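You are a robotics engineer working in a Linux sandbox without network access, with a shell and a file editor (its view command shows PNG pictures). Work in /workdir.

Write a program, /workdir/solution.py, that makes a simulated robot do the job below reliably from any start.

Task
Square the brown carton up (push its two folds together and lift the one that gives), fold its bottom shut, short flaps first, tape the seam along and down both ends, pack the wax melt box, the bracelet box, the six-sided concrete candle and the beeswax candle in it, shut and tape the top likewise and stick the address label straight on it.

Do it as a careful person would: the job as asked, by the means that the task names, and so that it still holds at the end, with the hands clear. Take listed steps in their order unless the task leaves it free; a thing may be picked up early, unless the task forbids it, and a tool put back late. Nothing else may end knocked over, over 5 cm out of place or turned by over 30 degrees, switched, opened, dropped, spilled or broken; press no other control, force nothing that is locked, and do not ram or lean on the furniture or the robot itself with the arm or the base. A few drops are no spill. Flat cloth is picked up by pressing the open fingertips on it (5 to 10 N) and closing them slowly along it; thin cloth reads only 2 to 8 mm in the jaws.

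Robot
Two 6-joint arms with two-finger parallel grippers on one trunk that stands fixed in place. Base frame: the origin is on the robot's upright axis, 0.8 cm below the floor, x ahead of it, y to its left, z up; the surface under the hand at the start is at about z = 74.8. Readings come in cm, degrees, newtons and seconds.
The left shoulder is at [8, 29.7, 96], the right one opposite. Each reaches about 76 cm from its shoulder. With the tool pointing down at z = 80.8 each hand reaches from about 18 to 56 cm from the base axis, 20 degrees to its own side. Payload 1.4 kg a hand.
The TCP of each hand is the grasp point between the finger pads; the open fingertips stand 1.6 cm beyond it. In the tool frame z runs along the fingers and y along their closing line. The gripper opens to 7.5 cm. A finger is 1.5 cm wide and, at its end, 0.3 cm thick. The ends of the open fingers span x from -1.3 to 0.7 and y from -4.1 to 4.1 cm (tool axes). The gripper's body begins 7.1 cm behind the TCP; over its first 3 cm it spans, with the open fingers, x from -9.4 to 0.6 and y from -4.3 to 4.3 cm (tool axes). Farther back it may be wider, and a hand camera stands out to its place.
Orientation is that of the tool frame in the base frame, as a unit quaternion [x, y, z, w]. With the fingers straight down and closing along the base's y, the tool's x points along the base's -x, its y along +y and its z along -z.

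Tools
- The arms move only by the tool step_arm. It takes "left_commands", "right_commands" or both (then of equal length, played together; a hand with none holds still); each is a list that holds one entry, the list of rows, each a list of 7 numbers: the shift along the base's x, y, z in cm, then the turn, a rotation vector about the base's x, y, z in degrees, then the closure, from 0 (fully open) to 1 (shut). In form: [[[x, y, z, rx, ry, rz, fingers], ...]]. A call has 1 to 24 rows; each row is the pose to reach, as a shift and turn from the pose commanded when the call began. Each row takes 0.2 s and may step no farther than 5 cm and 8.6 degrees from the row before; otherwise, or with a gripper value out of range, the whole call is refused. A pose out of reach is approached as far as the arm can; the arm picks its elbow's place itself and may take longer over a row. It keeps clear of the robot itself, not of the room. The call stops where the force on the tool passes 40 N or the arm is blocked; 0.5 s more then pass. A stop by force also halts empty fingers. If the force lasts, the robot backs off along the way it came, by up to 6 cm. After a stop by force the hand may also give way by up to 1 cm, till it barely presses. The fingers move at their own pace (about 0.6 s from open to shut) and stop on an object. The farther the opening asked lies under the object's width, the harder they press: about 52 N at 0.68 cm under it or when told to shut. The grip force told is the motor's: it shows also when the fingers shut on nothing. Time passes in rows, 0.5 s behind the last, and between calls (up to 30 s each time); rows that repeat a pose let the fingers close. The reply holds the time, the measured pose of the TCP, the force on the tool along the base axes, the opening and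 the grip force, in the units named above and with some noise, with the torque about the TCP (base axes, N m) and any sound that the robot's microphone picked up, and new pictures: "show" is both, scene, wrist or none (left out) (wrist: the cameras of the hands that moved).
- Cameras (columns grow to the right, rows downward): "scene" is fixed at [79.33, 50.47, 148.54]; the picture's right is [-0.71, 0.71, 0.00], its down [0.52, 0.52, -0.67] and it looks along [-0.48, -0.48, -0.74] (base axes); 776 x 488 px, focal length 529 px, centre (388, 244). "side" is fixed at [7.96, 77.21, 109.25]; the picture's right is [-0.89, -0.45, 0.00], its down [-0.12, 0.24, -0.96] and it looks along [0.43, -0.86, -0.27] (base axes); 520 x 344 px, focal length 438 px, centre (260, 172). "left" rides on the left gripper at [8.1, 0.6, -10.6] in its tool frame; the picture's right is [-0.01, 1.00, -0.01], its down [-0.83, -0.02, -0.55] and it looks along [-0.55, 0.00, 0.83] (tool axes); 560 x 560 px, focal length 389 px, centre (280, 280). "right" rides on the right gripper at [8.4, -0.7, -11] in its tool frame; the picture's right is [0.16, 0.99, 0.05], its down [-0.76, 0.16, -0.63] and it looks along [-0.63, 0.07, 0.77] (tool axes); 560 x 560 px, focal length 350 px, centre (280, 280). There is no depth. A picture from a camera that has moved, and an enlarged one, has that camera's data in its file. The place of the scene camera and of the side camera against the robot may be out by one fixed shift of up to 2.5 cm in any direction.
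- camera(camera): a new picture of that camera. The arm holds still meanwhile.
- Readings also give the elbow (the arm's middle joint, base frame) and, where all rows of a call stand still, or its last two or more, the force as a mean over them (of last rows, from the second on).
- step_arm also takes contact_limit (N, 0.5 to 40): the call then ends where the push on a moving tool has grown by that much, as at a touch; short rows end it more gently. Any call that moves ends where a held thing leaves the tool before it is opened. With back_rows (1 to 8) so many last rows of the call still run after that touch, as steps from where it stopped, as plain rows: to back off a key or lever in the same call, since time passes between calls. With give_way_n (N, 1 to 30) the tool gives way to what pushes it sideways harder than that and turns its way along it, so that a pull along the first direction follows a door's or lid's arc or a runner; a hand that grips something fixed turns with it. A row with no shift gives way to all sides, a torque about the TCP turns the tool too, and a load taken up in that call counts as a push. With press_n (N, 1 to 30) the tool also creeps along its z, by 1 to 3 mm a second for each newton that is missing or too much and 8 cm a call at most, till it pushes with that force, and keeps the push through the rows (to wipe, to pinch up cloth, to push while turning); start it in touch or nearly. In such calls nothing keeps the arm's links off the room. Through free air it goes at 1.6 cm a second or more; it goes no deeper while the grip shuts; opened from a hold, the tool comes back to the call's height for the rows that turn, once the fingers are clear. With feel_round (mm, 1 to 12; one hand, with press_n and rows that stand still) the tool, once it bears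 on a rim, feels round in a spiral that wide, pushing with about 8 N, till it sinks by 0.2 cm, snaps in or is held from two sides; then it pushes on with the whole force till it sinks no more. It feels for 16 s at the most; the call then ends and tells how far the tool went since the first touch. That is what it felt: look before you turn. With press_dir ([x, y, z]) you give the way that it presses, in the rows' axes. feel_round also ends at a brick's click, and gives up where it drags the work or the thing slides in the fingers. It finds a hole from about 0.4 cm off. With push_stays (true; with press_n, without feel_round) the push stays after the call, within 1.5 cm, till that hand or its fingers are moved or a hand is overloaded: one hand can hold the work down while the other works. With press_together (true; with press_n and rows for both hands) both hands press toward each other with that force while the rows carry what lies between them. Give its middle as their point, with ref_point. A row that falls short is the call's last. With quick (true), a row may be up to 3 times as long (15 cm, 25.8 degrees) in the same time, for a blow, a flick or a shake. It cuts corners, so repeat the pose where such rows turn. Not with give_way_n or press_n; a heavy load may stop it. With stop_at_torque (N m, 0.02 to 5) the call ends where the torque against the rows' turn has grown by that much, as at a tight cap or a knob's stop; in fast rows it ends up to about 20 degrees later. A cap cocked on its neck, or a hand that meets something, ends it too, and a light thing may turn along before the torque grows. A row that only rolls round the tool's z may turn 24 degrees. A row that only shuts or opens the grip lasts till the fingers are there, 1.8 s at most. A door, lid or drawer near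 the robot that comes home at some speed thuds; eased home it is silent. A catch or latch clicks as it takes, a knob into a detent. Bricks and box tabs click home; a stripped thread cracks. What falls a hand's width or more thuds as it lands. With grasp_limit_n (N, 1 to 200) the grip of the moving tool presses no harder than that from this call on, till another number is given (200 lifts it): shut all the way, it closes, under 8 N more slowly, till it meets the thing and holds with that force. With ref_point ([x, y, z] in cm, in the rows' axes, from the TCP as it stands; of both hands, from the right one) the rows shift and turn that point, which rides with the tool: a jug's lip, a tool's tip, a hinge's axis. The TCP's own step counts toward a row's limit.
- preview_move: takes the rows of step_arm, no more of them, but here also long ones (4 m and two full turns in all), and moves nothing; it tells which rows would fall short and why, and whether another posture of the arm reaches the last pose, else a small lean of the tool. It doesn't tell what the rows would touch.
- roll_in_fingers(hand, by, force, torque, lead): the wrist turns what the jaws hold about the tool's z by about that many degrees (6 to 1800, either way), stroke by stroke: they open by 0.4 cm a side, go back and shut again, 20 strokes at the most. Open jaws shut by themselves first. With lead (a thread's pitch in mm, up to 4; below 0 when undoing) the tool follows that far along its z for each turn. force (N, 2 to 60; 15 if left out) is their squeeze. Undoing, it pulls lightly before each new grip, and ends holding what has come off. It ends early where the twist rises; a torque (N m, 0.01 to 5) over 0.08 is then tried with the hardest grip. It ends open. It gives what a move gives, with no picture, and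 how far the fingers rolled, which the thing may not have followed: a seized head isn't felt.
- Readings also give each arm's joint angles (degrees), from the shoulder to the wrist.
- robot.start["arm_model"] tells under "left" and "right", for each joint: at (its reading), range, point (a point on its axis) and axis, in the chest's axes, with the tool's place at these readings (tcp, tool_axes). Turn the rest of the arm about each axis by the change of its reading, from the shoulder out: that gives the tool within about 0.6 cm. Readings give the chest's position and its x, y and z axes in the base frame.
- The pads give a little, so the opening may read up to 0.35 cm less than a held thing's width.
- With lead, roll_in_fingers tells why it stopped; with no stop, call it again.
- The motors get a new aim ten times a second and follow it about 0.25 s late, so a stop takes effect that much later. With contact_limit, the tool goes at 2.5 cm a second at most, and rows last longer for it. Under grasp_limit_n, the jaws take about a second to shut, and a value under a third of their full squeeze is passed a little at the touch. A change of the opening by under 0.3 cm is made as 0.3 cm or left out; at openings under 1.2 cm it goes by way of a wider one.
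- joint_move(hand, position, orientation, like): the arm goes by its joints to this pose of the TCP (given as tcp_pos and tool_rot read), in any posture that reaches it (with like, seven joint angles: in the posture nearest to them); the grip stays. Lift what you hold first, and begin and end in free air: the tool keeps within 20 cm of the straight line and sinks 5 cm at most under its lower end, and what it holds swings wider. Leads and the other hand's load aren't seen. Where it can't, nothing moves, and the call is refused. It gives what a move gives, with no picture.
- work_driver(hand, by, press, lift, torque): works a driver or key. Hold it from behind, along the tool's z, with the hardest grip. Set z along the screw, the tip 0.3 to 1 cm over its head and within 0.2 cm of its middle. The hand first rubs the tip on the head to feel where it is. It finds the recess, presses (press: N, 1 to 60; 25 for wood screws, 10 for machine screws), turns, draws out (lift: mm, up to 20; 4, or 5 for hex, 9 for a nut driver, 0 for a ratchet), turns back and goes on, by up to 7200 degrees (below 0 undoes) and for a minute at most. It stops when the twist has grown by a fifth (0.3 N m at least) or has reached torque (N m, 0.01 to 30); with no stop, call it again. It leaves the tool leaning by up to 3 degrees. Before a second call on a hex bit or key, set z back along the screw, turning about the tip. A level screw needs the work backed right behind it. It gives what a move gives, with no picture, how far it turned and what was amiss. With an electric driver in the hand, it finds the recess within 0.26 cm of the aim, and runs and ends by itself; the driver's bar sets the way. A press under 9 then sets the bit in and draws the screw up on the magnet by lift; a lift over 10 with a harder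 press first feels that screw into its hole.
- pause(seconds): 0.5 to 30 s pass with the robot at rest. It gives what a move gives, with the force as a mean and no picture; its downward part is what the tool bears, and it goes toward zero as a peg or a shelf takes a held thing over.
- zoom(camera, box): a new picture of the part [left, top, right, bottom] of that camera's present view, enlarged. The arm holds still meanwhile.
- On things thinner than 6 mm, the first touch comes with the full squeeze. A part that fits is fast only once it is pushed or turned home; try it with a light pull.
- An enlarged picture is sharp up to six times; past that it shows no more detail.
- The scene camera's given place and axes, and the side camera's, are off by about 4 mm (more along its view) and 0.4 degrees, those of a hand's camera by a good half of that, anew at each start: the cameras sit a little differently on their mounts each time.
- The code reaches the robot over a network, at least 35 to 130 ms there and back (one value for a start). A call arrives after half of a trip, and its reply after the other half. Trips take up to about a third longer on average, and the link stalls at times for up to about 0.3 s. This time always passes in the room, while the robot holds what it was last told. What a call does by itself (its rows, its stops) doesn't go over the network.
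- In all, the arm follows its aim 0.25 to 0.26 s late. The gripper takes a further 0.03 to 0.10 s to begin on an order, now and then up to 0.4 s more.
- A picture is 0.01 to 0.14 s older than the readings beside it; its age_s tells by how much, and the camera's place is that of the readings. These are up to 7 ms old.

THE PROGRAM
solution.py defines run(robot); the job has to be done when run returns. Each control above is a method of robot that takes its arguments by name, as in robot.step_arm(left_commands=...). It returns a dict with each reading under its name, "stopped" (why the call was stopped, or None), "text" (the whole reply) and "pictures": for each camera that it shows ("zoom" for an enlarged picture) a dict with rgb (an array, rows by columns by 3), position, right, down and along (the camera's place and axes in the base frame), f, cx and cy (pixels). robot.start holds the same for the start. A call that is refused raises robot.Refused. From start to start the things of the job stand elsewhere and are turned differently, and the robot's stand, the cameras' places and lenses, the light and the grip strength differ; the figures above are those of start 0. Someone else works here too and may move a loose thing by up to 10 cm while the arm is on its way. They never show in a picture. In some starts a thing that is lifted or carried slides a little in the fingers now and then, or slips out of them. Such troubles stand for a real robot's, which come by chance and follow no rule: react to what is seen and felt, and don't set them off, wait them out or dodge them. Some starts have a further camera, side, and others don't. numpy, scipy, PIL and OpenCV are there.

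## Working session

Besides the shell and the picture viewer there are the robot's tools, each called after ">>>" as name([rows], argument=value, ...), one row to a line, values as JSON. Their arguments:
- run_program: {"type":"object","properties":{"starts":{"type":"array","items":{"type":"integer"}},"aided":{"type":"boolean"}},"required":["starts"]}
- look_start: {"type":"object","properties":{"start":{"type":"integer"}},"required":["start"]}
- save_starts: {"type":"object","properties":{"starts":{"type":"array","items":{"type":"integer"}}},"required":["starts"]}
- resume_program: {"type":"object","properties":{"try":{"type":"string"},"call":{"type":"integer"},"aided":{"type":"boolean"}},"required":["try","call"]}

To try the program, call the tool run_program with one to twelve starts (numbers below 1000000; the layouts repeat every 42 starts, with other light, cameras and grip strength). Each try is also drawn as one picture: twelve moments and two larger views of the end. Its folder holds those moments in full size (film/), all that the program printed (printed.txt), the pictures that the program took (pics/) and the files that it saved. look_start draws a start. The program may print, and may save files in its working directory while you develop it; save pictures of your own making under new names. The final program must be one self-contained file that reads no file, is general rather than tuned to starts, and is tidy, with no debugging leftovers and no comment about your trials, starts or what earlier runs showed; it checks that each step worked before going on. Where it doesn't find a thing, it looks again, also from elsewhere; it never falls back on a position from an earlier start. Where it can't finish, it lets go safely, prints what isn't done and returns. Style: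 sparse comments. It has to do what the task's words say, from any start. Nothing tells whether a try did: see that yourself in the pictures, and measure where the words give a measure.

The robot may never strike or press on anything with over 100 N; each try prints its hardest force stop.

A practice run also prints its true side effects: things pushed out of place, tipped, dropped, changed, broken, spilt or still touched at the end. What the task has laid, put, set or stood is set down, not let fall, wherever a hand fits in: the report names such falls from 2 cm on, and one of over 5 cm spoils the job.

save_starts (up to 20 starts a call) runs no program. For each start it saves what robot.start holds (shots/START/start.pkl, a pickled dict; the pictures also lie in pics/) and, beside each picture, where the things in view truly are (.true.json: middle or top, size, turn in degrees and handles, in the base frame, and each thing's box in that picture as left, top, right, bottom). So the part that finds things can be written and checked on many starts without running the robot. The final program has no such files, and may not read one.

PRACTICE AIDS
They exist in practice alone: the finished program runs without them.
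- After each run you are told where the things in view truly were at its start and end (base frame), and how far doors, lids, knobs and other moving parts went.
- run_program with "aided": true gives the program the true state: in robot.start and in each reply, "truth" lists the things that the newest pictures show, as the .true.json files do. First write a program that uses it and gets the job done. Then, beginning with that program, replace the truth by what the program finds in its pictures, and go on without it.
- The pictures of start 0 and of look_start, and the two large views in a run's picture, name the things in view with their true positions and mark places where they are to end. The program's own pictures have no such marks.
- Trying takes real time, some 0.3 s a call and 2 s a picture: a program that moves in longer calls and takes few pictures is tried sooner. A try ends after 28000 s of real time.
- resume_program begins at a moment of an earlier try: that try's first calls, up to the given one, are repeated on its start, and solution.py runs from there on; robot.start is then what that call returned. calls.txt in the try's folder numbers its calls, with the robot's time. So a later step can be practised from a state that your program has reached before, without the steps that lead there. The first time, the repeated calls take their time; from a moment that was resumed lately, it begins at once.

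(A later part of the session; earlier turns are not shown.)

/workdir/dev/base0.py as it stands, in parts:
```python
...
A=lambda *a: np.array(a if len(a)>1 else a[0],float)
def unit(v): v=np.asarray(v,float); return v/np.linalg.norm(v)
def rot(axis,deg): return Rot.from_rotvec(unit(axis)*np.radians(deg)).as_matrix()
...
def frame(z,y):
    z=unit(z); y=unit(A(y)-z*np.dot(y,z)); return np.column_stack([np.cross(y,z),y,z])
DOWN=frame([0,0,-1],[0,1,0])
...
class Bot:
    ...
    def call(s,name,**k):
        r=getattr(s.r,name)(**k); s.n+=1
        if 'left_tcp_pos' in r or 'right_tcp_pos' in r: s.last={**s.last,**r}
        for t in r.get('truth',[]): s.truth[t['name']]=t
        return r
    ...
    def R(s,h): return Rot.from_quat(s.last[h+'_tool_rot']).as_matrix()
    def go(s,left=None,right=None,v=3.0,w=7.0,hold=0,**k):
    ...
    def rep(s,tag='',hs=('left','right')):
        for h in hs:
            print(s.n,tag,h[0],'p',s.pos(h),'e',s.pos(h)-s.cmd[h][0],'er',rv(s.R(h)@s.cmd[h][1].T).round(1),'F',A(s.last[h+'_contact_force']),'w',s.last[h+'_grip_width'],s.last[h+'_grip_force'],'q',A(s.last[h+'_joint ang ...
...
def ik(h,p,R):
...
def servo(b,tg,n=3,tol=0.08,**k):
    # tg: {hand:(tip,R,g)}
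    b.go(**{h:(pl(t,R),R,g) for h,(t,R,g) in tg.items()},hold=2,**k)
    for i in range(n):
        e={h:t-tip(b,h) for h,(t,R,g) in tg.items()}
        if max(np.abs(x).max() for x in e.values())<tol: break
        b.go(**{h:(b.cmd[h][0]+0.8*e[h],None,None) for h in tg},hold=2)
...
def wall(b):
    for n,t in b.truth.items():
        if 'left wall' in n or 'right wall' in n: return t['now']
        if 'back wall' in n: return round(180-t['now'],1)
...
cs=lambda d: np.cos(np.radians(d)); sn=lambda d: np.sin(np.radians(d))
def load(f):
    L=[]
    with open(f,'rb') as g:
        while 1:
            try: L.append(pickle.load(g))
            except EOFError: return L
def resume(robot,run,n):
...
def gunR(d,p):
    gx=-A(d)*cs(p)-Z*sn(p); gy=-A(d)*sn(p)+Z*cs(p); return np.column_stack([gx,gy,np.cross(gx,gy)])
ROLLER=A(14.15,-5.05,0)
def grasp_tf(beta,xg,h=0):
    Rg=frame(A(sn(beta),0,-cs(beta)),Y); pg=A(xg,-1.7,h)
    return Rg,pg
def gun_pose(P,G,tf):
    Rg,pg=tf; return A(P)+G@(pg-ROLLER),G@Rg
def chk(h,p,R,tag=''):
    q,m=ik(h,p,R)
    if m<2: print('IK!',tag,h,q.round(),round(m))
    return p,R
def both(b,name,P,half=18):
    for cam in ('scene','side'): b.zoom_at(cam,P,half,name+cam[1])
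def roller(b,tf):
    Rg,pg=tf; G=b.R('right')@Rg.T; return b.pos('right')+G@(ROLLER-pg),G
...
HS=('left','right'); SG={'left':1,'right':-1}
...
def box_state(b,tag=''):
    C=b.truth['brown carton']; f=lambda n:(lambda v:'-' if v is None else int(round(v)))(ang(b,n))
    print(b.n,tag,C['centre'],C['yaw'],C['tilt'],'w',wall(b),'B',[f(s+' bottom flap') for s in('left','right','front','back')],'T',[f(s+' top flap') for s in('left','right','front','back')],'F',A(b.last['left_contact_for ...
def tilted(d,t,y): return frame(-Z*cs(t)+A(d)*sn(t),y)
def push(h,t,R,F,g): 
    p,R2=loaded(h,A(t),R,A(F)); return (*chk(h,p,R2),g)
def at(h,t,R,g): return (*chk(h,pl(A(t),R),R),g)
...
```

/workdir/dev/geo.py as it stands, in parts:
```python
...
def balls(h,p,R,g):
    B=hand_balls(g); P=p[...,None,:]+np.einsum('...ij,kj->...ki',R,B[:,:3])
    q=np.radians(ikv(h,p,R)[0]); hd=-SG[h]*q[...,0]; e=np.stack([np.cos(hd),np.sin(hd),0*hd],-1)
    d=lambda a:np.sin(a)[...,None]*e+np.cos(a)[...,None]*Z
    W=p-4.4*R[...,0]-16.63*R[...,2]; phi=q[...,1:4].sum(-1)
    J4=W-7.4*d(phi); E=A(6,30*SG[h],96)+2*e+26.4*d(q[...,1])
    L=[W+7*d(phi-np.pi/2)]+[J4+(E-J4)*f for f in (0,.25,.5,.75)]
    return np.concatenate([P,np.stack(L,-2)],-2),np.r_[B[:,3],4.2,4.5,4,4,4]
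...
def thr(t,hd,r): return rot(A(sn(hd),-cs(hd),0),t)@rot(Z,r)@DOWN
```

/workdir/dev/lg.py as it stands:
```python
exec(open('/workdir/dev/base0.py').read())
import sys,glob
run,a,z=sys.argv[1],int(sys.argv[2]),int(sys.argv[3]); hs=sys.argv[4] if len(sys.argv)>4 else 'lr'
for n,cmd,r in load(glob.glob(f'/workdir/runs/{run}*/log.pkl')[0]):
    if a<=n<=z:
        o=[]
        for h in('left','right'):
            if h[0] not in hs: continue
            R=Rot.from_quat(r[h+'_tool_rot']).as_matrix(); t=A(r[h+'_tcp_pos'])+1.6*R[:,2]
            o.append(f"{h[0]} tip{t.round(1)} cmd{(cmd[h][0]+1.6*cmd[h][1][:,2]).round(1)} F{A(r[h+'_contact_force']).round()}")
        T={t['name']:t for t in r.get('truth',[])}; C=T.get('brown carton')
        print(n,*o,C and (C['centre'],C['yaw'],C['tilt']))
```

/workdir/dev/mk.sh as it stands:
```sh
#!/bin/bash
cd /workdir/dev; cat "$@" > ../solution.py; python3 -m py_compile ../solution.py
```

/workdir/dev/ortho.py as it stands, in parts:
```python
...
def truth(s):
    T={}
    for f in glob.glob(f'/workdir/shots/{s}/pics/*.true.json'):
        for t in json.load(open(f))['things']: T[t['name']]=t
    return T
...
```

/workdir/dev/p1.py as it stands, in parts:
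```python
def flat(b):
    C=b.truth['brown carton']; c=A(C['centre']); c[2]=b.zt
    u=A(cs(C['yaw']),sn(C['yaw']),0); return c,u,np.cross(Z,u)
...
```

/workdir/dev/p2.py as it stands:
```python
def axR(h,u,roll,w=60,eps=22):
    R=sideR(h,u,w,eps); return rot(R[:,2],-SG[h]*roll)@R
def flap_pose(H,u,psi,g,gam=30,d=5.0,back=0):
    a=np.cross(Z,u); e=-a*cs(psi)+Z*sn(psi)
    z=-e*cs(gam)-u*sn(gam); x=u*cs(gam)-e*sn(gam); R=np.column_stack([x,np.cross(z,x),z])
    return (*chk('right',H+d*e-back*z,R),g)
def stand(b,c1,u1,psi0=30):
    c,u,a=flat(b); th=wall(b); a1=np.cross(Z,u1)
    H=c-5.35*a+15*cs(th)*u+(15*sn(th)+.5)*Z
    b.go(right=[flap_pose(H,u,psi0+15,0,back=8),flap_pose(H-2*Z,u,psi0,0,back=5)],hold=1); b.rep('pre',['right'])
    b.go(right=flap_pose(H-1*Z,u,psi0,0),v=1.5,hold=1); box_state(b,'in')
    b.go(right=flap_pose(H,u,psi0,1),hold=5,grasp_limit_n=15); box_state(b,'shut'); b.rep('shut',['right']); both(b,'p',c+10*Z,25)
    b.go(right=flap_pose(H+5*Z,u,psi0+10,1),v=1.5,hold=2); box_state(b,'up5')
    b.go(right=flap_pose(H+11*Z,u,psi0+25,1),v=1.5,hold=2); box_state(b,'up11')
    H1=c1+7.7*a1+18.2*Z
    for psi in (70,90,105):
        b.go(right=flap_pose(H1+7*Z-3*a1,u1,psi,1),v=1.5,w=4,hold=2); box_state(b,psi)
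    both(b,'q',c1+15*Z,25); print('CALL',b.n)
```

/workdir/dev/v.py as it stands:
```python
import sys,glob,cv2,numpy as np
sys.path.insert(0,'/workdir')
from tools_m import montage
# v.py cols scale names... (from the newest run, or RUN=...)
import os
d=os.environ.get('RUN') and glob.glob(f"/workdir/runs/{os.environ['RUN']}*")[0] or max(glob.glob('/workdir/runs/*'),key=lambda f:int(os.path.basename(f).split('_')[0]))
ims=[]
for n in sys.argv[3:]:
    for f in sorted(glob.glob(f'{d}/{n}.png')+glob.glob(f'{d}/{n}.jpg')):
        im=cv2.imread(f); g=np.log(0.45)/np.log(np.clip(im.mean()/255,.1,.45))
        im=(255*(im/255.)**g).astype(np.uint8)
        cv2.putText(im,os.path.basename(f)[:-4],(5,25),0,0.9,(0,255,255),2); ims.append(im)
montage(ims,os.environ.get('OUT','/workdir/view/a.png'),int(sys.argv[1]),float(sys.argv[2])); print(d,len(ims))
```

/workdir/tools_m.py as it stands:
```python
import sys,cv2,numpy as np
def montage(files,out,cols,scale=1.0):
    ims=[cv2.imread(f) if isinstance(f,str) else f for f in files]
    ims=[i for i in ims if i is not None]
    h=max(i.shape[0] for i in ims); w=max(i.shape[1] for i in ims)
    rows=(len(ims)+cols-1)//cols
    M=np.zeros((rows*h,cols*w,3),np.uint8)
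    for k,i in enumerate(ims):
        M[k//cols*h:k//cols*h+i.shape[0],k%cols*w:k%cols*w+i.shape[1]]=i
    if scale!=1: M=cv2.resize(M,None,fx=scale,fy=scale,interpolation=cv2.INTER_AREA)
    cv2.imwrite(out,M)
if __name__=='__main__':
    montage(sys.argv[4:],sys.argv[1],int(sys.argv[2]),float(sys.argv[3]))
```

```bash
cd /workdir
python3 - <<'E'
s=open('/workdir/dev/p2.py').read()
s=s[:s.index('def stand')]+'''def stand(b,c1,u1,psi0=25):
    c,u,a=flat(b); th=wall(b); a1=np.cross(Z,u1)
    H=c-5.35*a+15*cs(th)*u+(15*sn(th)+.5)*Z
    b.go(right=[flap_pose(H,u,psi0+20,0,back=8),flap_pose(H-2*Z,u,psi0+5,0,back=5)])
    b.go(right=flap_pose(H-1*Z,u,psi0,0),v=1.5,hold=1)
    b.go(right=(None,None,.7),grasp_limit_n=20); box_state(b,'in')
    b.go(right=flap_pose(H+1*Z,u,psi0-5,.7)); b.go(right=(None,None,1)); box_state(b,'shut'); b.rep('shut',['right'])
    H1=c1+7.7*a1+18.2*Z
    b.go(right=[flap_pose(H+8*Z,u,psi0+5,1),flap_pose(H+11*Z,u,50,1),flap_pose(H1+6*Z-3*a1,u1,70,1),flap_pose(H1+3*Z,u1,90,1)],v=2,w=5,hold=2); box_state(b,'air'); b.rep('air',['right'])
    b.go(right=flap_pose(H1-2*Z,u1,90,1),v=.4,contact_limit=9); box_state(b,'down'); b.rep('down',['right'])
    b.go(right=(None,None,.4)); b.go(right=flap_pose(H1,u1,85,.4,back=6),hold=1); box_state(b,'stands')
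def upright(b):
    C=b.truth['brown carton']; u=A(cs(C['yaw']),sn(C['yaw']),0); a=np.cross(Z,u); th=wall(b)
    c=A(C['centre'])+7.7*(a*sn(th)+u*cs(th)); c[2]=b.zt; return c,u,a
def fold_short(b,rim,top=140,wait=10):
    c,u,a=upright(b); R={h:frame(-Z+a*.3+SG[h]*u*.36,Y) for h in HS}
    def P(h,f,F,rho):
        n=SG[h]*u; m=n*cs(f)-Z*sn(f)
        return push(h,c-10.5*n-1.5*a+rim*Z+rho*(n*sn(f)+Z*cs(f))-.5*m+.4*R[h][:,0],R[h],F*m,1)
    b.go(**{h:[at(h,c-SG[h]*u*17-4*a+Z*(rim+9),frame(-Z+a*.5+SG[h]*u*.4,Y),1),P(h,-30,0,6)] for h in HS},hold=1)
    for L in ([(0,0,5.5),(20,2,5.5),(45,4,5.3)],[(70,5,5),(90,6,4.5)],[(105,6,4.3),(120,7,4.2)],[(top,7,4.2)]):
        b.go(**{h:[P(h,*x) for x in L] for h in HS},v=.7,hold=2); box_state(b,L[-1][0])
    b.rep(); both(b,'a',c+Z*rim,22)
    b.call('pause',seconds=wait); box_state(b,'held')
    b.go(**{h:[P(h,110,3,4.2),P(h,80,0,4.5),P(h,30,0,7)] for h in HS},v=1,hold=2); box_state(b,'free')
'''
open('/workdir/dev/p2.py','w').write(s)
E
cat > dev/e12.py <<'E'
def run(robot):
    b=resume(robot,'029',46); b.zt=74.8
    b.go(left=[(b.cmd['left'][0]+Z*2+Y*4,None,None),(b.cmd['left'][0]+Z*15+Y*5,None,None),(A(30,30,99),DOWN,None)],right=[(b.cmd['right'][0]-Y*2,None,None),(b.cmd['right'][0]+Z*6,tilted(X,20,Y),None),(A(33,-5,99),tilted(X,20,Y),0)])
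    stand(b,A(40,0,b.zt),-A(cs(80),sn(80),0)); print('CALL',b.n)
    fold_short(b,17.9); print('CALL',b.n)
E
cat > dev/t2.py <<'E'
exec(open('/workdir/dev/base0.py').read()); exec(open('/workdir/dev/p2.py').read())
q=lambda P:round(ik('right',*P[:2])[1])
for gam in (30,40,50):
  for cx in (36,40,45):
    print(gam,cx,[[q(flap_pose(A(cx,0,96)+7.7*A(sn(hd),-cs(hd),0),-A(cs(hd),sn(hd),0),psi,0,gam)) for psi in (70,80,90)] for hd in (45,70,80,90)])
  print([q(flap_pose(A(x,y,88.8),-Y,psi,0,gam,back=bk)) for x in (39.7,) for y in (5,9,13) for psi,bk in ((30,5),(20,0))])
E
python3 dev/t2.py | grep -v IK
```

```text
30 36 [[38, 35, 32], [42, 32, 22], [42, 29, 15], [40, 25, 6]]
30 40 [[37, 32, 28], [40, 28, 14], [39, 23, -6], [36, 17, -30]]
30 45 [[33, 27, 17], [32, 9, -35], [29, -15, -52], [24, -28, -69]]
[11, 13, 20, 23, 30, 33]
40 36 [[50, 50, 48], [52, 46, 37], [53, 42, 30], [50, 36, 20]]
40 40 [[54, 49, 45], [54, 43, 32], [51, 37, 22], [46, 30, 6]]
40 45 [[52, 46, 41], [47, 32, 11], [43, 22, -24], [36, 6, -47]]
[3, 7, 11, 16, 20, 26]
50 36 [[37, 40, 42], [41, 49, 53], [45, 55, 44], [50, 47, 34]]
50 40 [[44, 47, 50], [49, 58, 49], [54, 51, 39], [51, 42, 25]]
50 45 [[54, 58, 58], [60, 48, 34], [53, 38, 17], [45, 25, -23]]
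[-3, 3, 4, 11, 13, 20]
```

```bash
cd /workdir; sed -i 's/gam=30,d=5.0/gam=40,d=5.0/' dev/p2.py; sed -i 's/-A(cs(80),sn(80),0)/-A(cs(83),sn(83),0)/' dev/e12.py; dev/mk.sh base0.py geo.py p1.py p2.py e12.py
```

```text
(no output)
```

>>> resume_program(try="029_start0", call=46, aided=true)

```text
start 0: the program ran to its end; ended at 222 s after 19 calls; force stops 2, the hardest at 46 N; side effects: parcel carton left bottom is still touched; parcel carton back bottom is still touched; picture: runs/030_start0/film.png
truly, at the start (base frame, cm): brown carton middle [42.5, 2.2, 75.0], turned -105.0 degrees; wax melt box middle [27.2, 27.2, 76.1], turned -126.0 degrees; brown carton inside top [37.9, 3.4, 82.6], turned -105.0 degrees; bracelet box middle [52.2, 29.0, 76.2], turned 141.0 degrees; six-sided concrete candle middle [38.9, 31.5, 77.0], turned 159.0 degrees; beeswax candle middle [33.1, 36.9, 78.6], turned -90.0 degrees; address label middle [43.3, -48.4, 82.3], turned -105.0 degrees; brown carton back bottom flap middle [29.7, -9.9, 75.9], turned to 0.0 degrees (shut 90.0, open 0.0); brown carton right bottom flap middle [29.3, -12.9, 75.2], turned to -0.0 degrees (shut 90.0, open 0.0); brown carton back wall middle [38.6, -12.3, 75.9], turned to 178.0 degrees (shut 90.0, open 0.0); brown carton front bottom flap middle [33.7, 4.5, 75.0], turned to 0.0 degrees (shut 90.0, open 0.0); brown carton left bottom flap middle [34.8, 7.4, 75.6], turned to 0.0 degrees (shut 90.0, open 0.0); brown carton left wall middle [43.3, 5.1, 75.6], turned to 2.0 degrees (shut 90.0, open 0.0); brown carton back top flap middle [47.4, -14.7, 75.9], turned to 0.0 degrees (shut 90.0, open 0.0); brown carton front top flap middle [51.3, -0.2, 75.0], turned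 to 0.0 degrees (shut 90.0, open 0.0); brown carton left top flap middle [51.7, 2.8, 75.6], turned to 0.0 degrees (shut 90.0, open 0.0)
truly, at the end (base frame, cm): brown carton middle [28.9, -0.7, 90.8], turned -135.0 degrees; wax melt box middle [27.2, 27.2, 76.1], turned -126.0 degrees; brown carton inside top [33.8, -5.9, 96.2], turned -135.0 degrees; bracelet box middle [52.8, 29.5, 76.2], turned 143.0 degrees; six-sided concrete candle middle [38.9, 31.5, 77.0], turned 159.0 degrees; beeswax candle middle [33.1, 36.9, 78.6], turned -90.0 degrees; address label middle [43.3, -48.4, 82.3], turned -105.0 degrees; brown carton left bottom flap middle [43.2, 6.9, 100.5], turned to 0.5 degrees (shut 90.0, open 0.0); brown carton left wall middle [44.0, 6.5, 91.8], turned to 133.4 degrees (shut 90.0, open 0.0); brown carton right bottom flap middle [28.2, -8.1, 99.9], turned to 1.4 degrees (shut 90.0, open 0.0); brown carton back bottom flap middle [43.2, -0.9, 101.3], turned to 1.8 degrees (shut 90.0, open 0.0); brown carton right wall middle [29.0, -8.7, 91.2], turned to 133.4 degrees (shut 90.0, open 0.0); brown carton back wall middle [44.1, -1.5, 92.2], turned to 46.6 degrees (shut 90.0, open 0.0); brown carton front bottom flap middle [28.1, -0.3, 99.9], turned to 0.4 degrees (shut 90.0, open 0.0); brown carton left top flap middle [44.8, 5.9, 83.1], turned to 1.2 degrees (shut 90.0, open 0.0); brown carton right top flap middle [29.8, -9.2, 82.5], turned to -1.4 degrees (shut 90.0, open 0.0)
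truly, parts that move: brown carton back bottom flap turns from 90 (shut) to 0 (open) degrees: 0 at the start, -11.8 to 1.8 on the way, 1.8 at the end; brown carton right bottom flap turns from 90 (shut) to 0 (open) degrees: -0 at the start, -0 to 1.5 on the way, 1.4 at the end; brown carton back wall turns from 90 (shut) to 0 (open) degrees: 178 at the start, 45 to 178 on the way, 46.6 at the end; brown carton front bottom flap turns from 90 (shut) to 0 (open) degrees: 0 at the start, 0 to 1.2 on the way, 0.4 at the end; brown carton left bottom flap turns from 90 (shut) to 0 (open) degrees: 0 at the start, -2.1 to 3.7 on the way, 0.5 at the end; brown carton left wall turns from 90 (shut) to 0 (open) degrees: 2 at the start, 2 to 135 on the way, 133.4 at the end; brown carton back top flap turns from 90 (shut) to 0 (open) degrees: 0 at the start, -2 to 0.5 on the way, -0.7 at the end; brown carton front top flap turns from 90 (shut) to 0 (open) degrees: 0 at the start, 0 to 0 on the way, 0 at the end
50 in [45.0, 7.7, 75.2] -89.0 1 w 92.2 B [0, 0, 1, -1] T [1, 0, 0, -1] F [4. 0. 2.] [-1. -1.  1.]
52 shut [44.8, 7.8, 75.7] -88.0 4 w 90.5 B [0, 0, 1, -12] T [1, 0, 0, -1] F [ 5. -0.  2.] [ 1.  1. -4.]
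52 shut r p [35.14  8.2  93.3 ] e [0.2  0.25 0.3 ] er [ 0.9 -0.5  0.1] F [ 1.   1.4 -4.1] w 0.32 21.2 q [ 64.  21. 136. -52. 110. -71.]
53 air [33.7, -0.1, 88.7] -95.0 85 w 89.3 B [0, 0, 1, -2] T [1, 0, 0, -1] F [ 6. -0.  2.] [4. 2. 1.]
53 air r p [ 47.98  -1.2  100.83] e [ 0.34 -0.26 -0.17] er [-0.7 -0.8 -0.3] F [4.5 1.5 0.9] w 0.31 19.9 q [ 28.  39.  49.  66.  59. -48.]
STOPPED stopped in row 9 (right hand): the force on the tool changed by as much as was asked; the commanded pose now lies on the row's line, as far along as the tool got
54 down [33.1, 0.1, 87.9] -94.0 89 w 89.8 B [0, 0, 1, 1] T [1, 0, 0, 0] F [0. 0. 0.] [-10.  -6.  -4.]
54 down r p [47.8  -0.98 99.08] e [0. 0. 0.] er [0. 0. 0.] F [-9.6 -5.5 -4.5] w 0.31 19.7 q [ 28.  37.  57.  59.  58. -48.]
56 stands [33.3, 0.0, 87.7] -95.0 90 w 89.7 B [0, 0, 1, 1] T [1, 0, 0, 0] F [0. 0. 1.] [9. 5. 2.]
CALL 56
58 45 [27.2, -2.3, 87.7] -127.0 90 w 135.0 B [4, 2, 0, -1] T [1, 0, 0, 0] F [0. 6. 4.] [-1. -7.  7.]
STOPPED stopped in row 9 (right hand): the force on the tool passed its limit at 43 N (the readings are from after the stop); the commanded pose is now the measured one
59 90 [27.1, -0.7, 87.9] -135.0 87 w 134.0 B [1, 1, 0, 1] T [1, -1, 0, 0] F [-1.  3. -3.] [ 2. -1. -3.]
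60 120 [26.7, -0.2, 87.7] -136.0 90 w 135.0 B [-1, 1, 0, 2] T [1, -1, 0, -2] F [-1. 10. 28.] [ -0. -11.  37.]
STOPPED stopped in row 2 (right hand): the force on the tool passed its limit at 46 N (the readings are from after the stop); the commanded pose is now the measured one
61 140 [26.7, -0.3, 87.7] -136.0 90 w 135.0 B [-2, 1, 0, 2] T [1, -1, 0, -1] F [-4.  6. 11.] [-5. -8. 14.]
61  l p [38.41  7.98 93.01] e [0. 0. 0.] er [0. 0. 0.] F [-4.5  6.3 10.7] w 0.0 39.7 q [27. 17. 98. 45. 80. 28.]
61  r p [36.46 -7.93 94.11] e [0. 0. 0.] er [0. 0. 0.] F [-5.4 -8.2 14.5] w 0.0 0.1 q [ 28.  11. 104.  42.  79.  27.]
64 held [26.7, -0.3, 87.7] -136.0 90 w 135.0 B [-2, 1, 0, 2] T [1, -1, 0, -1] F [-4.  7. 11.] [-5. -8. 14.]
65 free [28.9, -0.7, 90.8] -135.0 84 w 133.5 B [0, 1, 0, 2] T [1, -1, 0, -1] F [ 1.  1. -4.] [-0.  0. -3.]
CALL 65
```

```bash
cd /workdir; python3 dev/v.py 3 0.6 '?c' '?i' 'film/11*'
```

```text
/workdir/runs/030_start0 3
```

View /workdir/view/a.png

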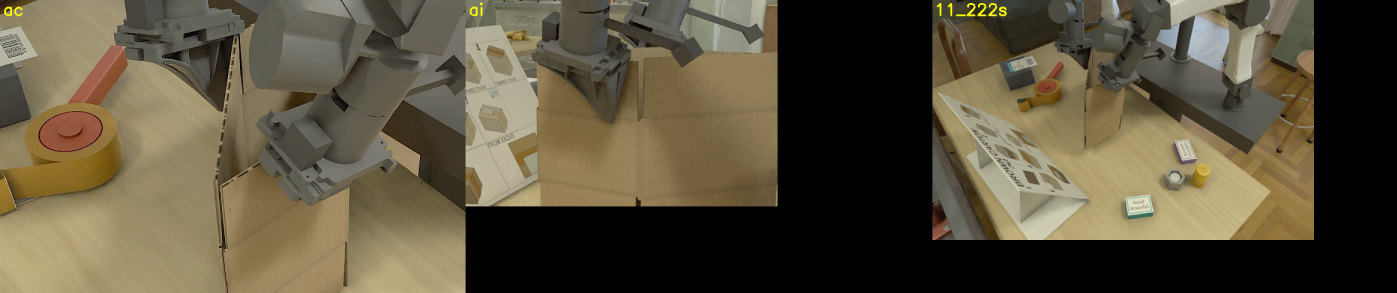

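```bash
cd /workdir; python3 dev/lg.py 030 55 58; python3 - <<'E'
exec(open('/workdir/dev/base0.py').read())
import glob
for n,cmd,r in load(glob.glob('/workdir/runs/030*/log.pkl')[0]):
    if n in (56,57,58): print(n,[(t['name'][13:],t['centre'],t.get('now')) for t in r['truth'] if 'wall' in t['name'] or 'bottom' in t['name']], r['right_grip_force'])
E
```

```text
55 l tip[30.3 29.9 97.5] cmd[30.  30.  97.4] F[-0.  0.  0.] r tip[48.   0.1 97.9] cmd[47.9  0.1 97.9] F[-9. -5. -3.] ([33.3, 0.0, 87.7], -95.0, 90)
56 l tip[30.3 29.9 97.5] cmd[30.  30.  97.4] F[0. 0. 1.] r tip[ 46.3  -3.4 100.9] cmd[ 46.6  -3.7 101.3] F[9. 5. 2.] ([33.3, 0.0, 87.7], -95.0, 90)
57 l tip[40.6 13.3 97.8] cmd[40.3 13.3 97.5] F[-6.  2. -4.] r tip[ 37.9 -14.6  97.5] cmd[ 37.9 -14.5  97.5] F[-6. -2. -3.] ([29.0, 1.9, 87.7], -117.0, 90)
58 l tip[39.7  7.1 96.5] cmd[39.5  6.  96.5] F[0. 6. 4.] r tip[37.5 -8.3 96.3] cmd[38.4 -7.1 96.6] F[-1. -7.  7.] ([27.2, -2.3, 87.7], -127.0, 90)
56 [('back bottom flap', [48.5, -1.5, 96.8], 1.1), ('right bottom flap', [39.9, -11.4, 96.4], -0.0), ('front bottom flap', [33.4, 0.0, 96.8], 1.2), ('back wall', [48.6, -1.5, 87.7], 90.3), ('left bottom flap', [41.9, 9.9, 96.4], 0.0), ('right wall', [40.0, -11.4, 87.7], 89.7), ('left wall', [41.9, 9.9, 87.7], 89.7)] 0.0
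57 [('left bottom flap', [40.6, 7.6, 96.4], 0.0), ('right bottom flap', [30.8, -11.3, 96.4], 1.1), ('back bottom flap', [42.3, -5.6, 96.8], 1.5), ('right wall', [30.8, -11.4, 87.7], 87.5), ('left wall', [40.6, 7.6, 87.7], 87.5), ('back wall', [42.4, -5.7, 87.7], 92.5), ('front bottom flap', [29.1, 1.8, 96.8], 1.2)] 38.6
58 [('left bottom flap', [41.1, 7.0, 96.4], 3.7), ('right bottom flap', [28.5, -9.8, 96.4], 1.5), ('back bottom flap', [42.4, -0.5, 96.8], -1.0), ('left wall', [41.1, 7.2, 87.7], 135.0), ('front bottom flap', [27.2, -2.3, 96.8], 0.4), ('right wall', [28.5, -9.9, 87.7], 135.0), ('back wall', [42.3, -0.4, 87.7], 45.0)] 38.7
```

```bash
cd /workdir; cat > dev/e12.py <<'E'
def run(robot):
    b=resume(robot,'030',56); b.zt=74.8
    b.go(right=[(b.cmd['right'][0]+A(-1,-2,3),None,None),(A(38,-14,105),thr(40,35,30),None)])
    fold_short(b,17.9); print('CALL',b.n)
E
dev/mk.sh base0.py geo.py p1.py p2.py e12.py
```

```text
(no output)
```

>>> resume_program(try="030_start0", call=56, aided=true)

```text
start 0: the program ran to its end; ended at 224 s after 10 calls; force stops 0; side effects: none; picture: runs/031_start0/film.png
truly, at the start (base frame, cm): brown carton middle [42.5, 2.2, 75.0], turned -105.0 degrees; wax melt box middle [27.2, 27.2, 76.1], turned -126.0 degrees; brown carton inside top [37.9, 3.4, 82.6], turned -105.0 degrees; bracelet box middle [52.2, 29.0, 76.2], turned 141.0 degrees; six-sided concrete candle middle [38.9, 31.5, 77.0], turned 159.0 degrees; beeswax candle middle [33.1, 36.9, 78.6], turned -90.0 degrees; address label middle [43.3, -48.4, 82.3], turned -105.0 degrees; brown carton back bottom flap middle [29.7, -9.9, 75.9], turned to 0.0 degrees (shut 90.0, open 0.0); brown carton right bottom flap middle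 [29.3, -12.9, 75.2], turned to -0.0 degrees (shut 90.0, open 0.0); brown carton back wall middle [38.6, -12.3, 75.9], turned to 178.0 degrees (shut 90.0, open 0.0); brown carton front bottom flap middle [33.7, 4.5, 75.0], turned to 0.0 degrees (shut 90.0, open 0.0); brown carton left bottom flap middle [34.8, 7.4, 75.6], turned to 0.0 degrees (shut 90.0, open 0.0); brown carton left wall middle [43.3, 5.1, 75.6], turned to 2.0 degrees (shut 90.0, open 0.0); brown carton back top flap middle [47.4, -14.7, 75.9], turned to 0.0 degrees (shut 90.0, open 0.0); brown carton front top flap middle [51.3, -0.2, 75.0], turned to 0.0 degrees (shut 90.0, open 0.0); brown carton left top flap middle [51.7, 2.8, 75.6], turned to 0.0 degrees (shut 90.0, open 0.0)
truly, at the end (base frame, cm): brown carton middle [33.3, -0.4, 87.7], turned -95.0 degrees; wax melt box middle [27.2, 27.2, 76.1], turned -126.0 degrees; brown carton inside top [40.9, -1.1, 92.4], turned -95.0 degrees; bracelet box middle [52.8, 29.5, 76.2], turned 143.0 degrees; six-sided concrete candle middle [38.9, 31.5, 77.0], turned 159.0 degrees; beeswax candle middle [33.1, 36.9, 78.6], turned -90.0 degrees; address label middle [43.3, -48.4, 82.3], turned -105.0 degrees; brown carton right bottom flap middle [40.4, -8.0, 92.7], turned to 88.6 degrees (shut 90.0, open 0.0); brown carton left bottom flap middle [41.5, 5.7, 93.0], turned to 84.3 degrees (shut 90.0, open 0.0); brown carton front bottom flap middle [33.4, -0.4, 96.8], turned to 1.2 degrees (shut 90.0, open 0.0); brown carton right wall middle [40.0, -11.8, 87.7], turned to 89.8 degrees (shut 90.0, open 0.0); brown carton back bottom flap middle [48.5, -1.8, 96.8], turned to 1.1 degrees (shut 90.0, open 0.0); brown carton left wall middle [41.9, 9.5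, 87.7], turned to 89.8 degrees (shut 90.0, open 0.0); brown carton back wall middle [48.6, -1.8, 87.7], turned to 90.2 degrees (shut 90.0, open 0.0); brown carton right top flap middle [40.0, -11.8, 78.9], turned to 0.0 degrees (shut 90.0, open 0.0); brown carton left top flap middle [41.9, 9.4, 78.9], turned to 1.2 degrees (shut 90.0, open 0.0)
truly, parts that move: brown carton back bottom flap turns from 90 (shut) to 0 (open) degrees: 0 at the start, -11.8 to 1.2 on the way, 1.1 at the end; brown carton right bottom flap turns from 90 (shut) to 0 (open) degrees: -0 at the start, -0 to 147.5 on the way, 88.6 at the end; brown carton back wall turns from 90 (shut) to 0 (open) degrees: 178 at the start, 87.7 to 178 on the way, 90.2 at the end; brown carton front bottom flap turns from 90 (shut) to 0 (open) degrees: 0 at the start, 0 to 1.2 on the way, 1.2 at the end; brown carton left bottom flap turns from 90 (shut) to 0 (open) degrees: 0 at the start, 0 to 139.7 on the way, 84.3 at the end; brown carton left wall turns from 90 (shut) to 0 (open) degrees: 2 at the start, 2 to 92.3 on the way, 89.8 at the end; brown carton back top flap turns from 90 (shut) to 0 (open) degrees: 0 at the start, -1.2 to 0.5 on the way, 0.5 at the end; brown carton front top flap turns from 90 (shut) to 0 (open) degrees: 0 at the start, 0 to 0.9 on the way, 0.9 at the end
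59 45 [33.2, -0.2, 87.7] -95.0 90 w 89.7 B [39, 44, 1, 1] T [1, 0, 1, 0] F [1. 4. 5.] [-4. -8.  2.]
60 90 [33.2, -0.2, 87.7] -95.0 90 w 89.8 B [83, 106, 1, 1] T [1, 0, 1, 0] F [ 0. -2.  6.] [ 2. -0.  7.]
61 120 [33.0, -0.2, 87.7] -95.0 90 w 89.9 B [116, 141, 1, 1] T [1, 0, 1, 0] F [ 2. -3.  5.] [0. 2. 5.]
62 140 [33.1, -0.2, 87.7] -95.0 90 w 89.9 B [138, 148, 1, 1] T [1, 0, 1, 0] F [ 1. -3.  4.] [ 2.  8. 11.]
62  l p [39.2   7.99 90.83] e [ 0.48 -1.46  0.91] er [-4.7 -0.6 -0.2] F [ 1.1 -3.2  4.5] w 0.0 40.0 q [ 26.  19. 101.  39.  79.  26.]
62  r p [37.34 -8.74 90.58] e [0.55 1.92 0.72] er [ 5.5 -0.8 -0.6] F [ 2.2  7.6 10.9] w 0.0 39.8 q [ 28.  14. 108.  36.  83.  28.]
65 held [33.1, -0.2, 87.7] -95.0 90 w 89.8 B [140, 148, 1, 1] T [1, 0, 1, 0] F [-1. -4.  3.] [ 1.  7. 11.]
66 free [33.3, -0.4, 87.7] -95.0 90 w 89.8 B [84, 89, 1, 1] T [1, 0, 1, 0] F [-2.  0. -3.] [ 1.  2. -2.]
CALL 66
```

```bash
cd /workdir; python3 dev/v.py 3 0.6 '?c' '?i' 'film/11*'
```

```text
/workdir/runs/031_start0 3
```

View /workdir/view/a.png

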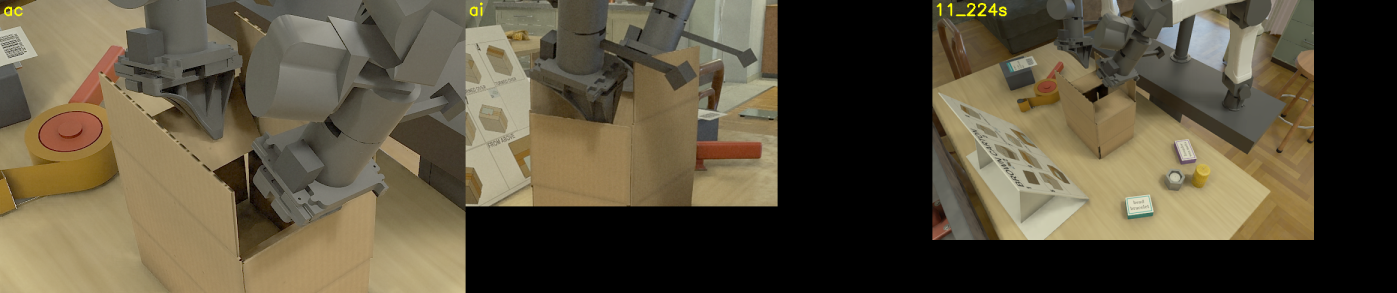

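```bash
cd /workdir; cat dev/e6.py; cat > dev/t3.py <<'E'
for f in ('base0','geo'): exec(open(f'/workdir/dev/{f}.py').read())
def hh(a,b):
    (P,r),(Q,s)=balls('left',*a),balls('right',*b); return round((np.linalg.norm(P[:,None]-Q,axis=-1)-r[:,None]-s).min(),1)
for c in (A(46,6,74.8),A(42,3,74.8)):
  u=unit(A(6,-30,74.8)-c); a=np.cross(Z,u); print(c)
  for t in (70,80,85): 
    L=at('left',c+2*a+18.5*Z,tilted(a,t,-u),0); print(t,ik('left',*L[:2]))
  for beta in (0,20,40,60):
    tf=grasp_tf(beta,-6,-.7)
    for p in (30,45,60,75,90,110):
        o=[]
        for s,z in ((-12,13),(-12,20),(0,19.6),(12,20),(12,13)):
            P=gun_pose(c+s*u+z*Z,gunR(u,p),tf); o.append((round(ik('right',*P)[1]),float(hh(L,(*P,.7)))))
        print(beta,p,o)
E
python3 dev/t3.py
```

```text
def run(robot):
    b=Bot(robot)
    Gt=b.truth['red tape gun']; g=A(Gt['centre']); G0=rot(Z,Gt['yaw'])
    C=b.truth['brown carton']; c=A(C['centre']); zt=C['foot_top_z'][0]
    u=A(cs(C['yaw']),sn(C['yaw']),0); a=np.cross(Z,u)
    tf=grasp_tf(40,-6,-.7)
    P0=g+G0@ROLLER
    p,R=chk('right',*gun_pose(P0,G0,tf))
    RL=frame(-Z*cs(30)+sn(30)*A(.95,-.3,0),Y); tl=c-u*4-a*9; tl[2]=zt+1
    b.go(right=(p+Z*8,R,.3),left=(*chk('left',pl(tl+Z*6,RL),RL),1))
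    servo(b,{'right':(p+1.6*R[:,2],R,.3)},v=1.5)
    b.go(right=(None,None,1),hold=5); b.rep('shut',['right'])
    r=b.call('pause',seconds=1); b.rep('shut',['right'])
    b.go(right=(b.cmd['right'][0]+Z*10,None,None),v=1.5,hold=4); b.rep('up',['right'])
    print(roller(b,tf)[0],P0+10*Z); both(b,'a',g+10*Z); print(b.truth.get('red tape gun'))
    d=-A(cs(35),sn(35),0); S=A(55,8,zt+1.2+1.2)
    def go(P,pitch,**k):
        r=b.go(right=(*chk('right',*gun_pose(P,gunR(d,pitch),tf)),1),hold=3,**k); extra(r)
        Pm,G=roller(b,tf)
        print(b.n,'cmd',P.round(1),pitch,'at',Pm.round(1),'p',np.degrees(np.arcsin(-G[2,0])).round(1),'F',b.last['right_contact_force'],'T',b.last['right_torque'],b.last['right_grip_width'])
    go(S+Z*12,10); go(S+Z*6,45)
    b.go(left=(*loaded('left',tl,RL,-Z*8),1),v=1,hold=2)
    both(b,'b',S+8*Z)
    for z in (3,2,1,0,-1,-2): go(S+Z*z,45,v=.5)
    both(b,'c',S+3*Z,10)
    print('CALL',b.n)
    for s in (2,4,6,8,10,12): go(S-2*Z+d*s,45,v=.5)
    both(b,'d',S+3*Z+d*6,12)
    print('CALL',b.n,list(b.truth))
[46.   6.  74.8]
70 (array([ 24.19,  11.1 , 130.58, -29.98,  67.69,  -8.59]), np.float64(19.421198478299686))
80 (array([ 23.07,  15.14, 138.44, -52.58,  65.46,  -4.62]), np.float64(11.558672094798425))
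85 (array([ 22.63,  18.9 , 141.19, -64.56,  64.72,  -2.37]), np.float64(8.808763383591923))
0 30 [(-115, 1.2), (-122, 3.7), (-83, 7.1), (-55, 14.7), (-43, 13.8)]
0 45 [(-147, 3.3), (-157, 6.1), (-94, 7.4), (-65, 12.7), (-53, 11.2)]
0 60 [(-185, 3.2), (-196, 7.7), (-95, 7.4), (-75, 10.8), (-63, 8.8)]
0 75 [(-226, 4.6), (-237, 8.8), (-123, 8.2), (-95, 9.3), (-76, 6.6)]
0 90 [(-266, 8.2), (-276, 10.4), (-161, 8.5), (-97, 8.6), (-89, 3.9)]
0 110 [(-315, 7.8), (-323, 9.1), (-207, 7.6), (-94, 7.2), (-87, 3.2)]
20 30 [(-17, 1.4), (-39, 4.3), (-21, 9.1), (-31, 18.2), (-16, 17.1)]
20 45 [(-72, 3.5), (-96, 6.7), (-35, 8.3), (-33, 16.2), (-18, 14.5)]
20 60 [(-132, 4.1), (-157, 8.6), (-61, 8.4), (-40, 14.4), (-24, 11.3)]
20 75 [(-195, 5.2), (-219, 10.3), (-117, 9.6), (-62, 12.2), (-37, 7.4)]
20 90 [(-256, 8.6), (-277, 12.5), (-171, 9.8), (-72, 10.2), (-55, 4.7)]
20 110 [(-328, 10.0), (-345, 11.1), (-233, 8.4), (-128, 7.8), (-106, 4.0)]
40 30 [(20, 1.3), (20, 4.2), (17, 9.8), (14, 20.3), (14, 19.5)]
40 45 [(12, 3.4), (-32, 7.5), (18, 9.1), (4, 17.8), (20, 15.8)]
40 60 [(-87, 4.2), (-120, 9.3), (-28, 9.2), (-11, 15.2), (6, 11.8)]
40 75 [(-173, 5.8), (-203, 10.9), (-106, 10.3), (-42, 12.8), (-14, 8.1)]
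40 90 [(-252, 9.1), (-279, 13.1), (-176, 10.5), (-83, 10.9), (-47, 5.5)]
40 110 [(-345, 10.1), (-367, 11.4), (-257, 9.2), (-155, 8.6), (-126, 3.8)]
60 30 [(36, 1.2), (36, 4.1), (31, 10.7), (20, 21.1), (5, 20.2)]
60 45 [(38, 3.2), (13, 7.6), (35, 9.9), (24, 18.6), (28, 16.5)]
60 60 [(-64, 4.0), (-102, 10.1), (-7, 10.0), (3, 16.0), (20, 12.5)]
60 75 [(-163, 5.7), (-199, 11.7), (-103, 11.1), (-34, 13.6), (-5, 8.7)]
60 90 [(-255, 9.2), (-287, 13.8), (-185, 11.4), (-96, 11.7), (-53, 5.7)]
60 110 [(-363, 9.4), (-388, 11.3), (-279, 10.1), (-178, 9.2), (-145, 3.7)]
[42.   3.  74.8]
70 (array([ 32.33,   7.01, 135.9 , -32.24,  75.77,  -5.3 ]), np.float64(14.103080190803524))
80 (array([ 31.55,  11.42, 143.86, -54.88,  74.31,  -2.84]), np.float64(6.140505895285571))
85 (array([ 31.24,  15.52, 146.68, -66.99,  73.81,  -1.46]), np.float64(3.3204098202105854))
0 30 [(-84, 1.2), (-91, 3.7), (-66, 7.1), (-50, 14.7), (-37, 13.8)]
0 45 [(-100, 3.3), (-110, 6.1), (-80, 7.4), (-58, 12.7), (-46, 11.2)]
0 60 [(-138, 3.2), (-149, 7.7), (-96, 7.4), (-67, 10.8), (-54, 8.8)]
0 75 [(-178, 4.6), (-190, 8.8), (-96, 8.2), (-75, 9.3), (-62, 6.6)]
0 90 [(-218, 7.4), (-229, 9.2), (-115, 8.5), (-87, 8.6), (-72, 3.9)]
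0 110 [(-266, 6.0), (-275, 7.5), (-159, 7.6), (-94, 7.2), (-87, 3.2)]
20 30 [(-3, 1.4), (-21, 4.3), (-25, 9.1), (-34, 18.2), (-19, 17.1)]
20 45 [(-33, 3.5), (-59, 6.7), (-30, 8.3), (-36, 16.2), (-21, 14.5)]
20 60 [(-91, 4.1), (-117, 8.6), (-53, 8.4), (-39, 14.4), (-24, 11.3)]
20 75 [(-152, 5.2), (-177, 10.3), (-77, 9.6), (-48, 12.2), (-31, 7.4)]
20 90 [(-211, 8.6), (-233, 12.1), (-128, 9.8), (-66, 10.2), (-46, 4.7)]
20 110 [(-281, 8.7), (-299, 10.1), (-188, 8.4), (-84, 7.8), (-61, 4.0)]
40 30 [(19, 1.3), (19, 4.2), (15, 9.8), (-7, 20.3), (10, 19.5)]
40 45 [(24, 3.4), (13, 7.5), (15, 9.1), (-7, 17.8), (9, 15.8)]
40 60 [(-47, 4.2), (-82, 9.3), (-12, 9.2), (-14, 15.2), (2, 11.8)]
40 75 [(-130, 5.8), (-163, 10.9), (-68, 10.3), (-30, 12.8), (-11, 8.1)]
40 90 [(-208, 9.1), (-237, 13.1), (-136, 10.5), (-51, 10.9), (-35, 5.5)]
40 110 [(-299, 9.0), (-322, 10.4), (-213, 9.2), (-113, 8.6), (-83, 3.8)]
60 30 [(34, 1.2), (38, 4.1), (24, 10.7), (20, 21.1), (5, 20.2)]
60 45 [(40, 3.2), (31, 7.6), (33, 9.9), (14, 18.6), (23, 16.5)]
60 60 [(-23, 4.0), (-64, 10.1), (3, 10.0), (0, 16.0), (16, 12.5)]
60 75 [(-121, 5.7), (-159, 11.7), (-67, 11.1), (-22, 13.6), (-2, 8.7)]
60 90 [(-212, 9.2), (-245, 13.8), (-146, 11.4), (-60, 11.7), (-38, 5.7)]
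60 110 [(-317, 8.2), (-343, 10.3), (-236, 10.1), (-137, 9.2), (-102, 3.7)]
```

```bash
cd /workdir; cat >> dev/p2.py <<'E'
def move_box(b,c1,u1,rim):
    c,u,a=upright(b); H=c+7.7*a+rim*Z; H1=c1+7.7*np.cross(Z,u1)+rim*Z
    b.go(right=[flap_pose(H+7*Z,u,80,.2),flap_pose(H,u,90,.2)],hold=1)
    b.go(right=(None,None,1),grasp_limit_n=20); b.rep('shut',['right'])
    b.go(right=[flap_pose(H+1.5*Z,u,90,1),flap_pose(H1+1.5*Z,u1,90,1),flap_pose(H1,u1,90,1)],v=1.5,w=5,hold=2)
    b.go(right=(None,None,.3)); b.go(right=flap_pose(H1+7*Z,u1,90,.3),hold=1); box_state(b,'moved')
def fold_long(b,rim):
    c,u,a=upright(b); N={'left':a,'right':-a}; g={'left':.35,'right':1}
    dr=-a*cs(40)-u*sn(40); R={'left':tilted(a,76,-u),'right':tilted(dr,52,np.cross(Z,dr))}
    def P(h,f,F,rho):
        n=N[h]; m=n*cs(f)-Z*sn(f)
        return push(h,c-7.6*n+rim*Z+rho*(n*sn(f)+Z*cs(f))-.6*m,R[h],F*m,g[h])
    b.go(**{h:[at(h,c-N[h]*13+Z*(rim+10),R[h],g[h]),P(h,-30,0,6)] for h in HS},hold=1)
    for L in ([(0,0,5.5),(20,2,5.5),(45,4,5.3)],[(70,5,5),(90,6,4.5)]):
        b.go(**{h:[P(h,*x) for x in L] for h in HS},v=.7,hold=2); box_state(b,L[-1][0])
    both(b,'a',c+Z*rim,22)
    b.go(left=P('left',90,6,9.4),v=.7,hold=2); box_state(b,'over')
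    b.go(left=P('left',90,15,9.4),v=.7,hold=2); box_state(b,'press')
    b.go(right=[P('right',50,0,4.5),at('right',c+a*12+Z*(rim+8),R['right'],1)],v=1.5,hold=2); box_state(b,'held'); b.rep(); both(b,'b',c+Z*rim,22)
TF=grasp_tf(50,-6,-.7)
def take_gun(b):
    Gt=b.truth['red tape gun']; g=A(Gt['centre']); G0=rot(Z,Gt['yaw'])
    p,R=chk('right',*gun_pose(g+G0@ROLLER,G0,TF))
    b.go(right=[(p+Z*18,R,.3),(p+Z*7,R,.3)],grasp_limit_n=200)
    servo(b,{'right':(p+1.6*R[:,2],R,.3)},v=1.5)
    b.go(right=(None,None,1)); b.rep('shut',['right'])
    b.go(right=(b.cmd['right'][0]+Z*14,None,None),v=1.5,hold=2); b.rep('up',['right'])
E
cat > dev/e12.py <<'E'
def run(robot):
    b=resume(robot,'031',66); b.zt=74.8
    b.go(**{h:(b.cmd[h][0]+A(-1,SG[h]*3,6),thr(40,-SG[h]*30,-SG[h]*20),None) for h in HS})
    b.go(left=(A(33,25,102),None,None))
    c1=A(43,4,b.zt); move_box(b,c1,unit(A(6,-30,b.zt)-c1),18.2); print('CALL',b.n)
    fold_long(b,18.2); print('CALL',b.n)
    b.truth['red tape gun']=dict(centre=[40.4,-32.9,77.7],yaw=29)
    take_gun(b); print('CALL',b.n)
    c,u,a=upright(b)
    G=lambda s,z,p:(*chk('right',*gun_pose(c+s*u+z*Z,gunR(u,p),TF)),1)
    b.go(right=[(*gun_pose(c+a*15+30*Z-5*u,gunR(u,20),TF),1),G(-15,24,42)],w=5,hold=3); b.rep(); both(b,'c',c+Z*22,25); print('CALL',b.n,b.truth.get('red tape gun'),roller(b,TF)[0],c-15*u)
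E
cat > dev/t2.py <<'E'
exec(open('/workdir/dev/base0.py').read())
for beta in (40,45,50,55):
  G0=rot(Z,29); print(ik('right',*gun_pose(A(40.4,-32.9,77.7)+G0@ROLLER,G0,grasp_tf(beta,-6,-.7))))
E
python3 dev/t2.py; dev/mk.sh base0.py geo.py p1.py p2.py e12.py
```

```text
(array([-24.7 ,  18.01, 146.06, -10.48,  58.8 , -46.2 ]), np.float64(3.9430103971979804))
(array([-27.14,  18.79, 148.91, -16.82,  54.04, -46.5 ]), np.float64(1.0875785352033063))
(array([-29.59,  20.37, 151.48, -23.7 ,  49.17, -46.47]), np.float64(-1.4845597642263897))
(array([-32.02,  22.85, 153.74, -31.27,  44.23, -46.  ]), np.float64(-3.7445963883862987))
```

```bash
cd /workdir; sed -i 's/TF=grasp_tf(50/TF=grasp_tf(43/' dev/p2.py; dev/mk.sh base0.py geo.py p1.py p2.py e12.py
```

```text
(no output)
```

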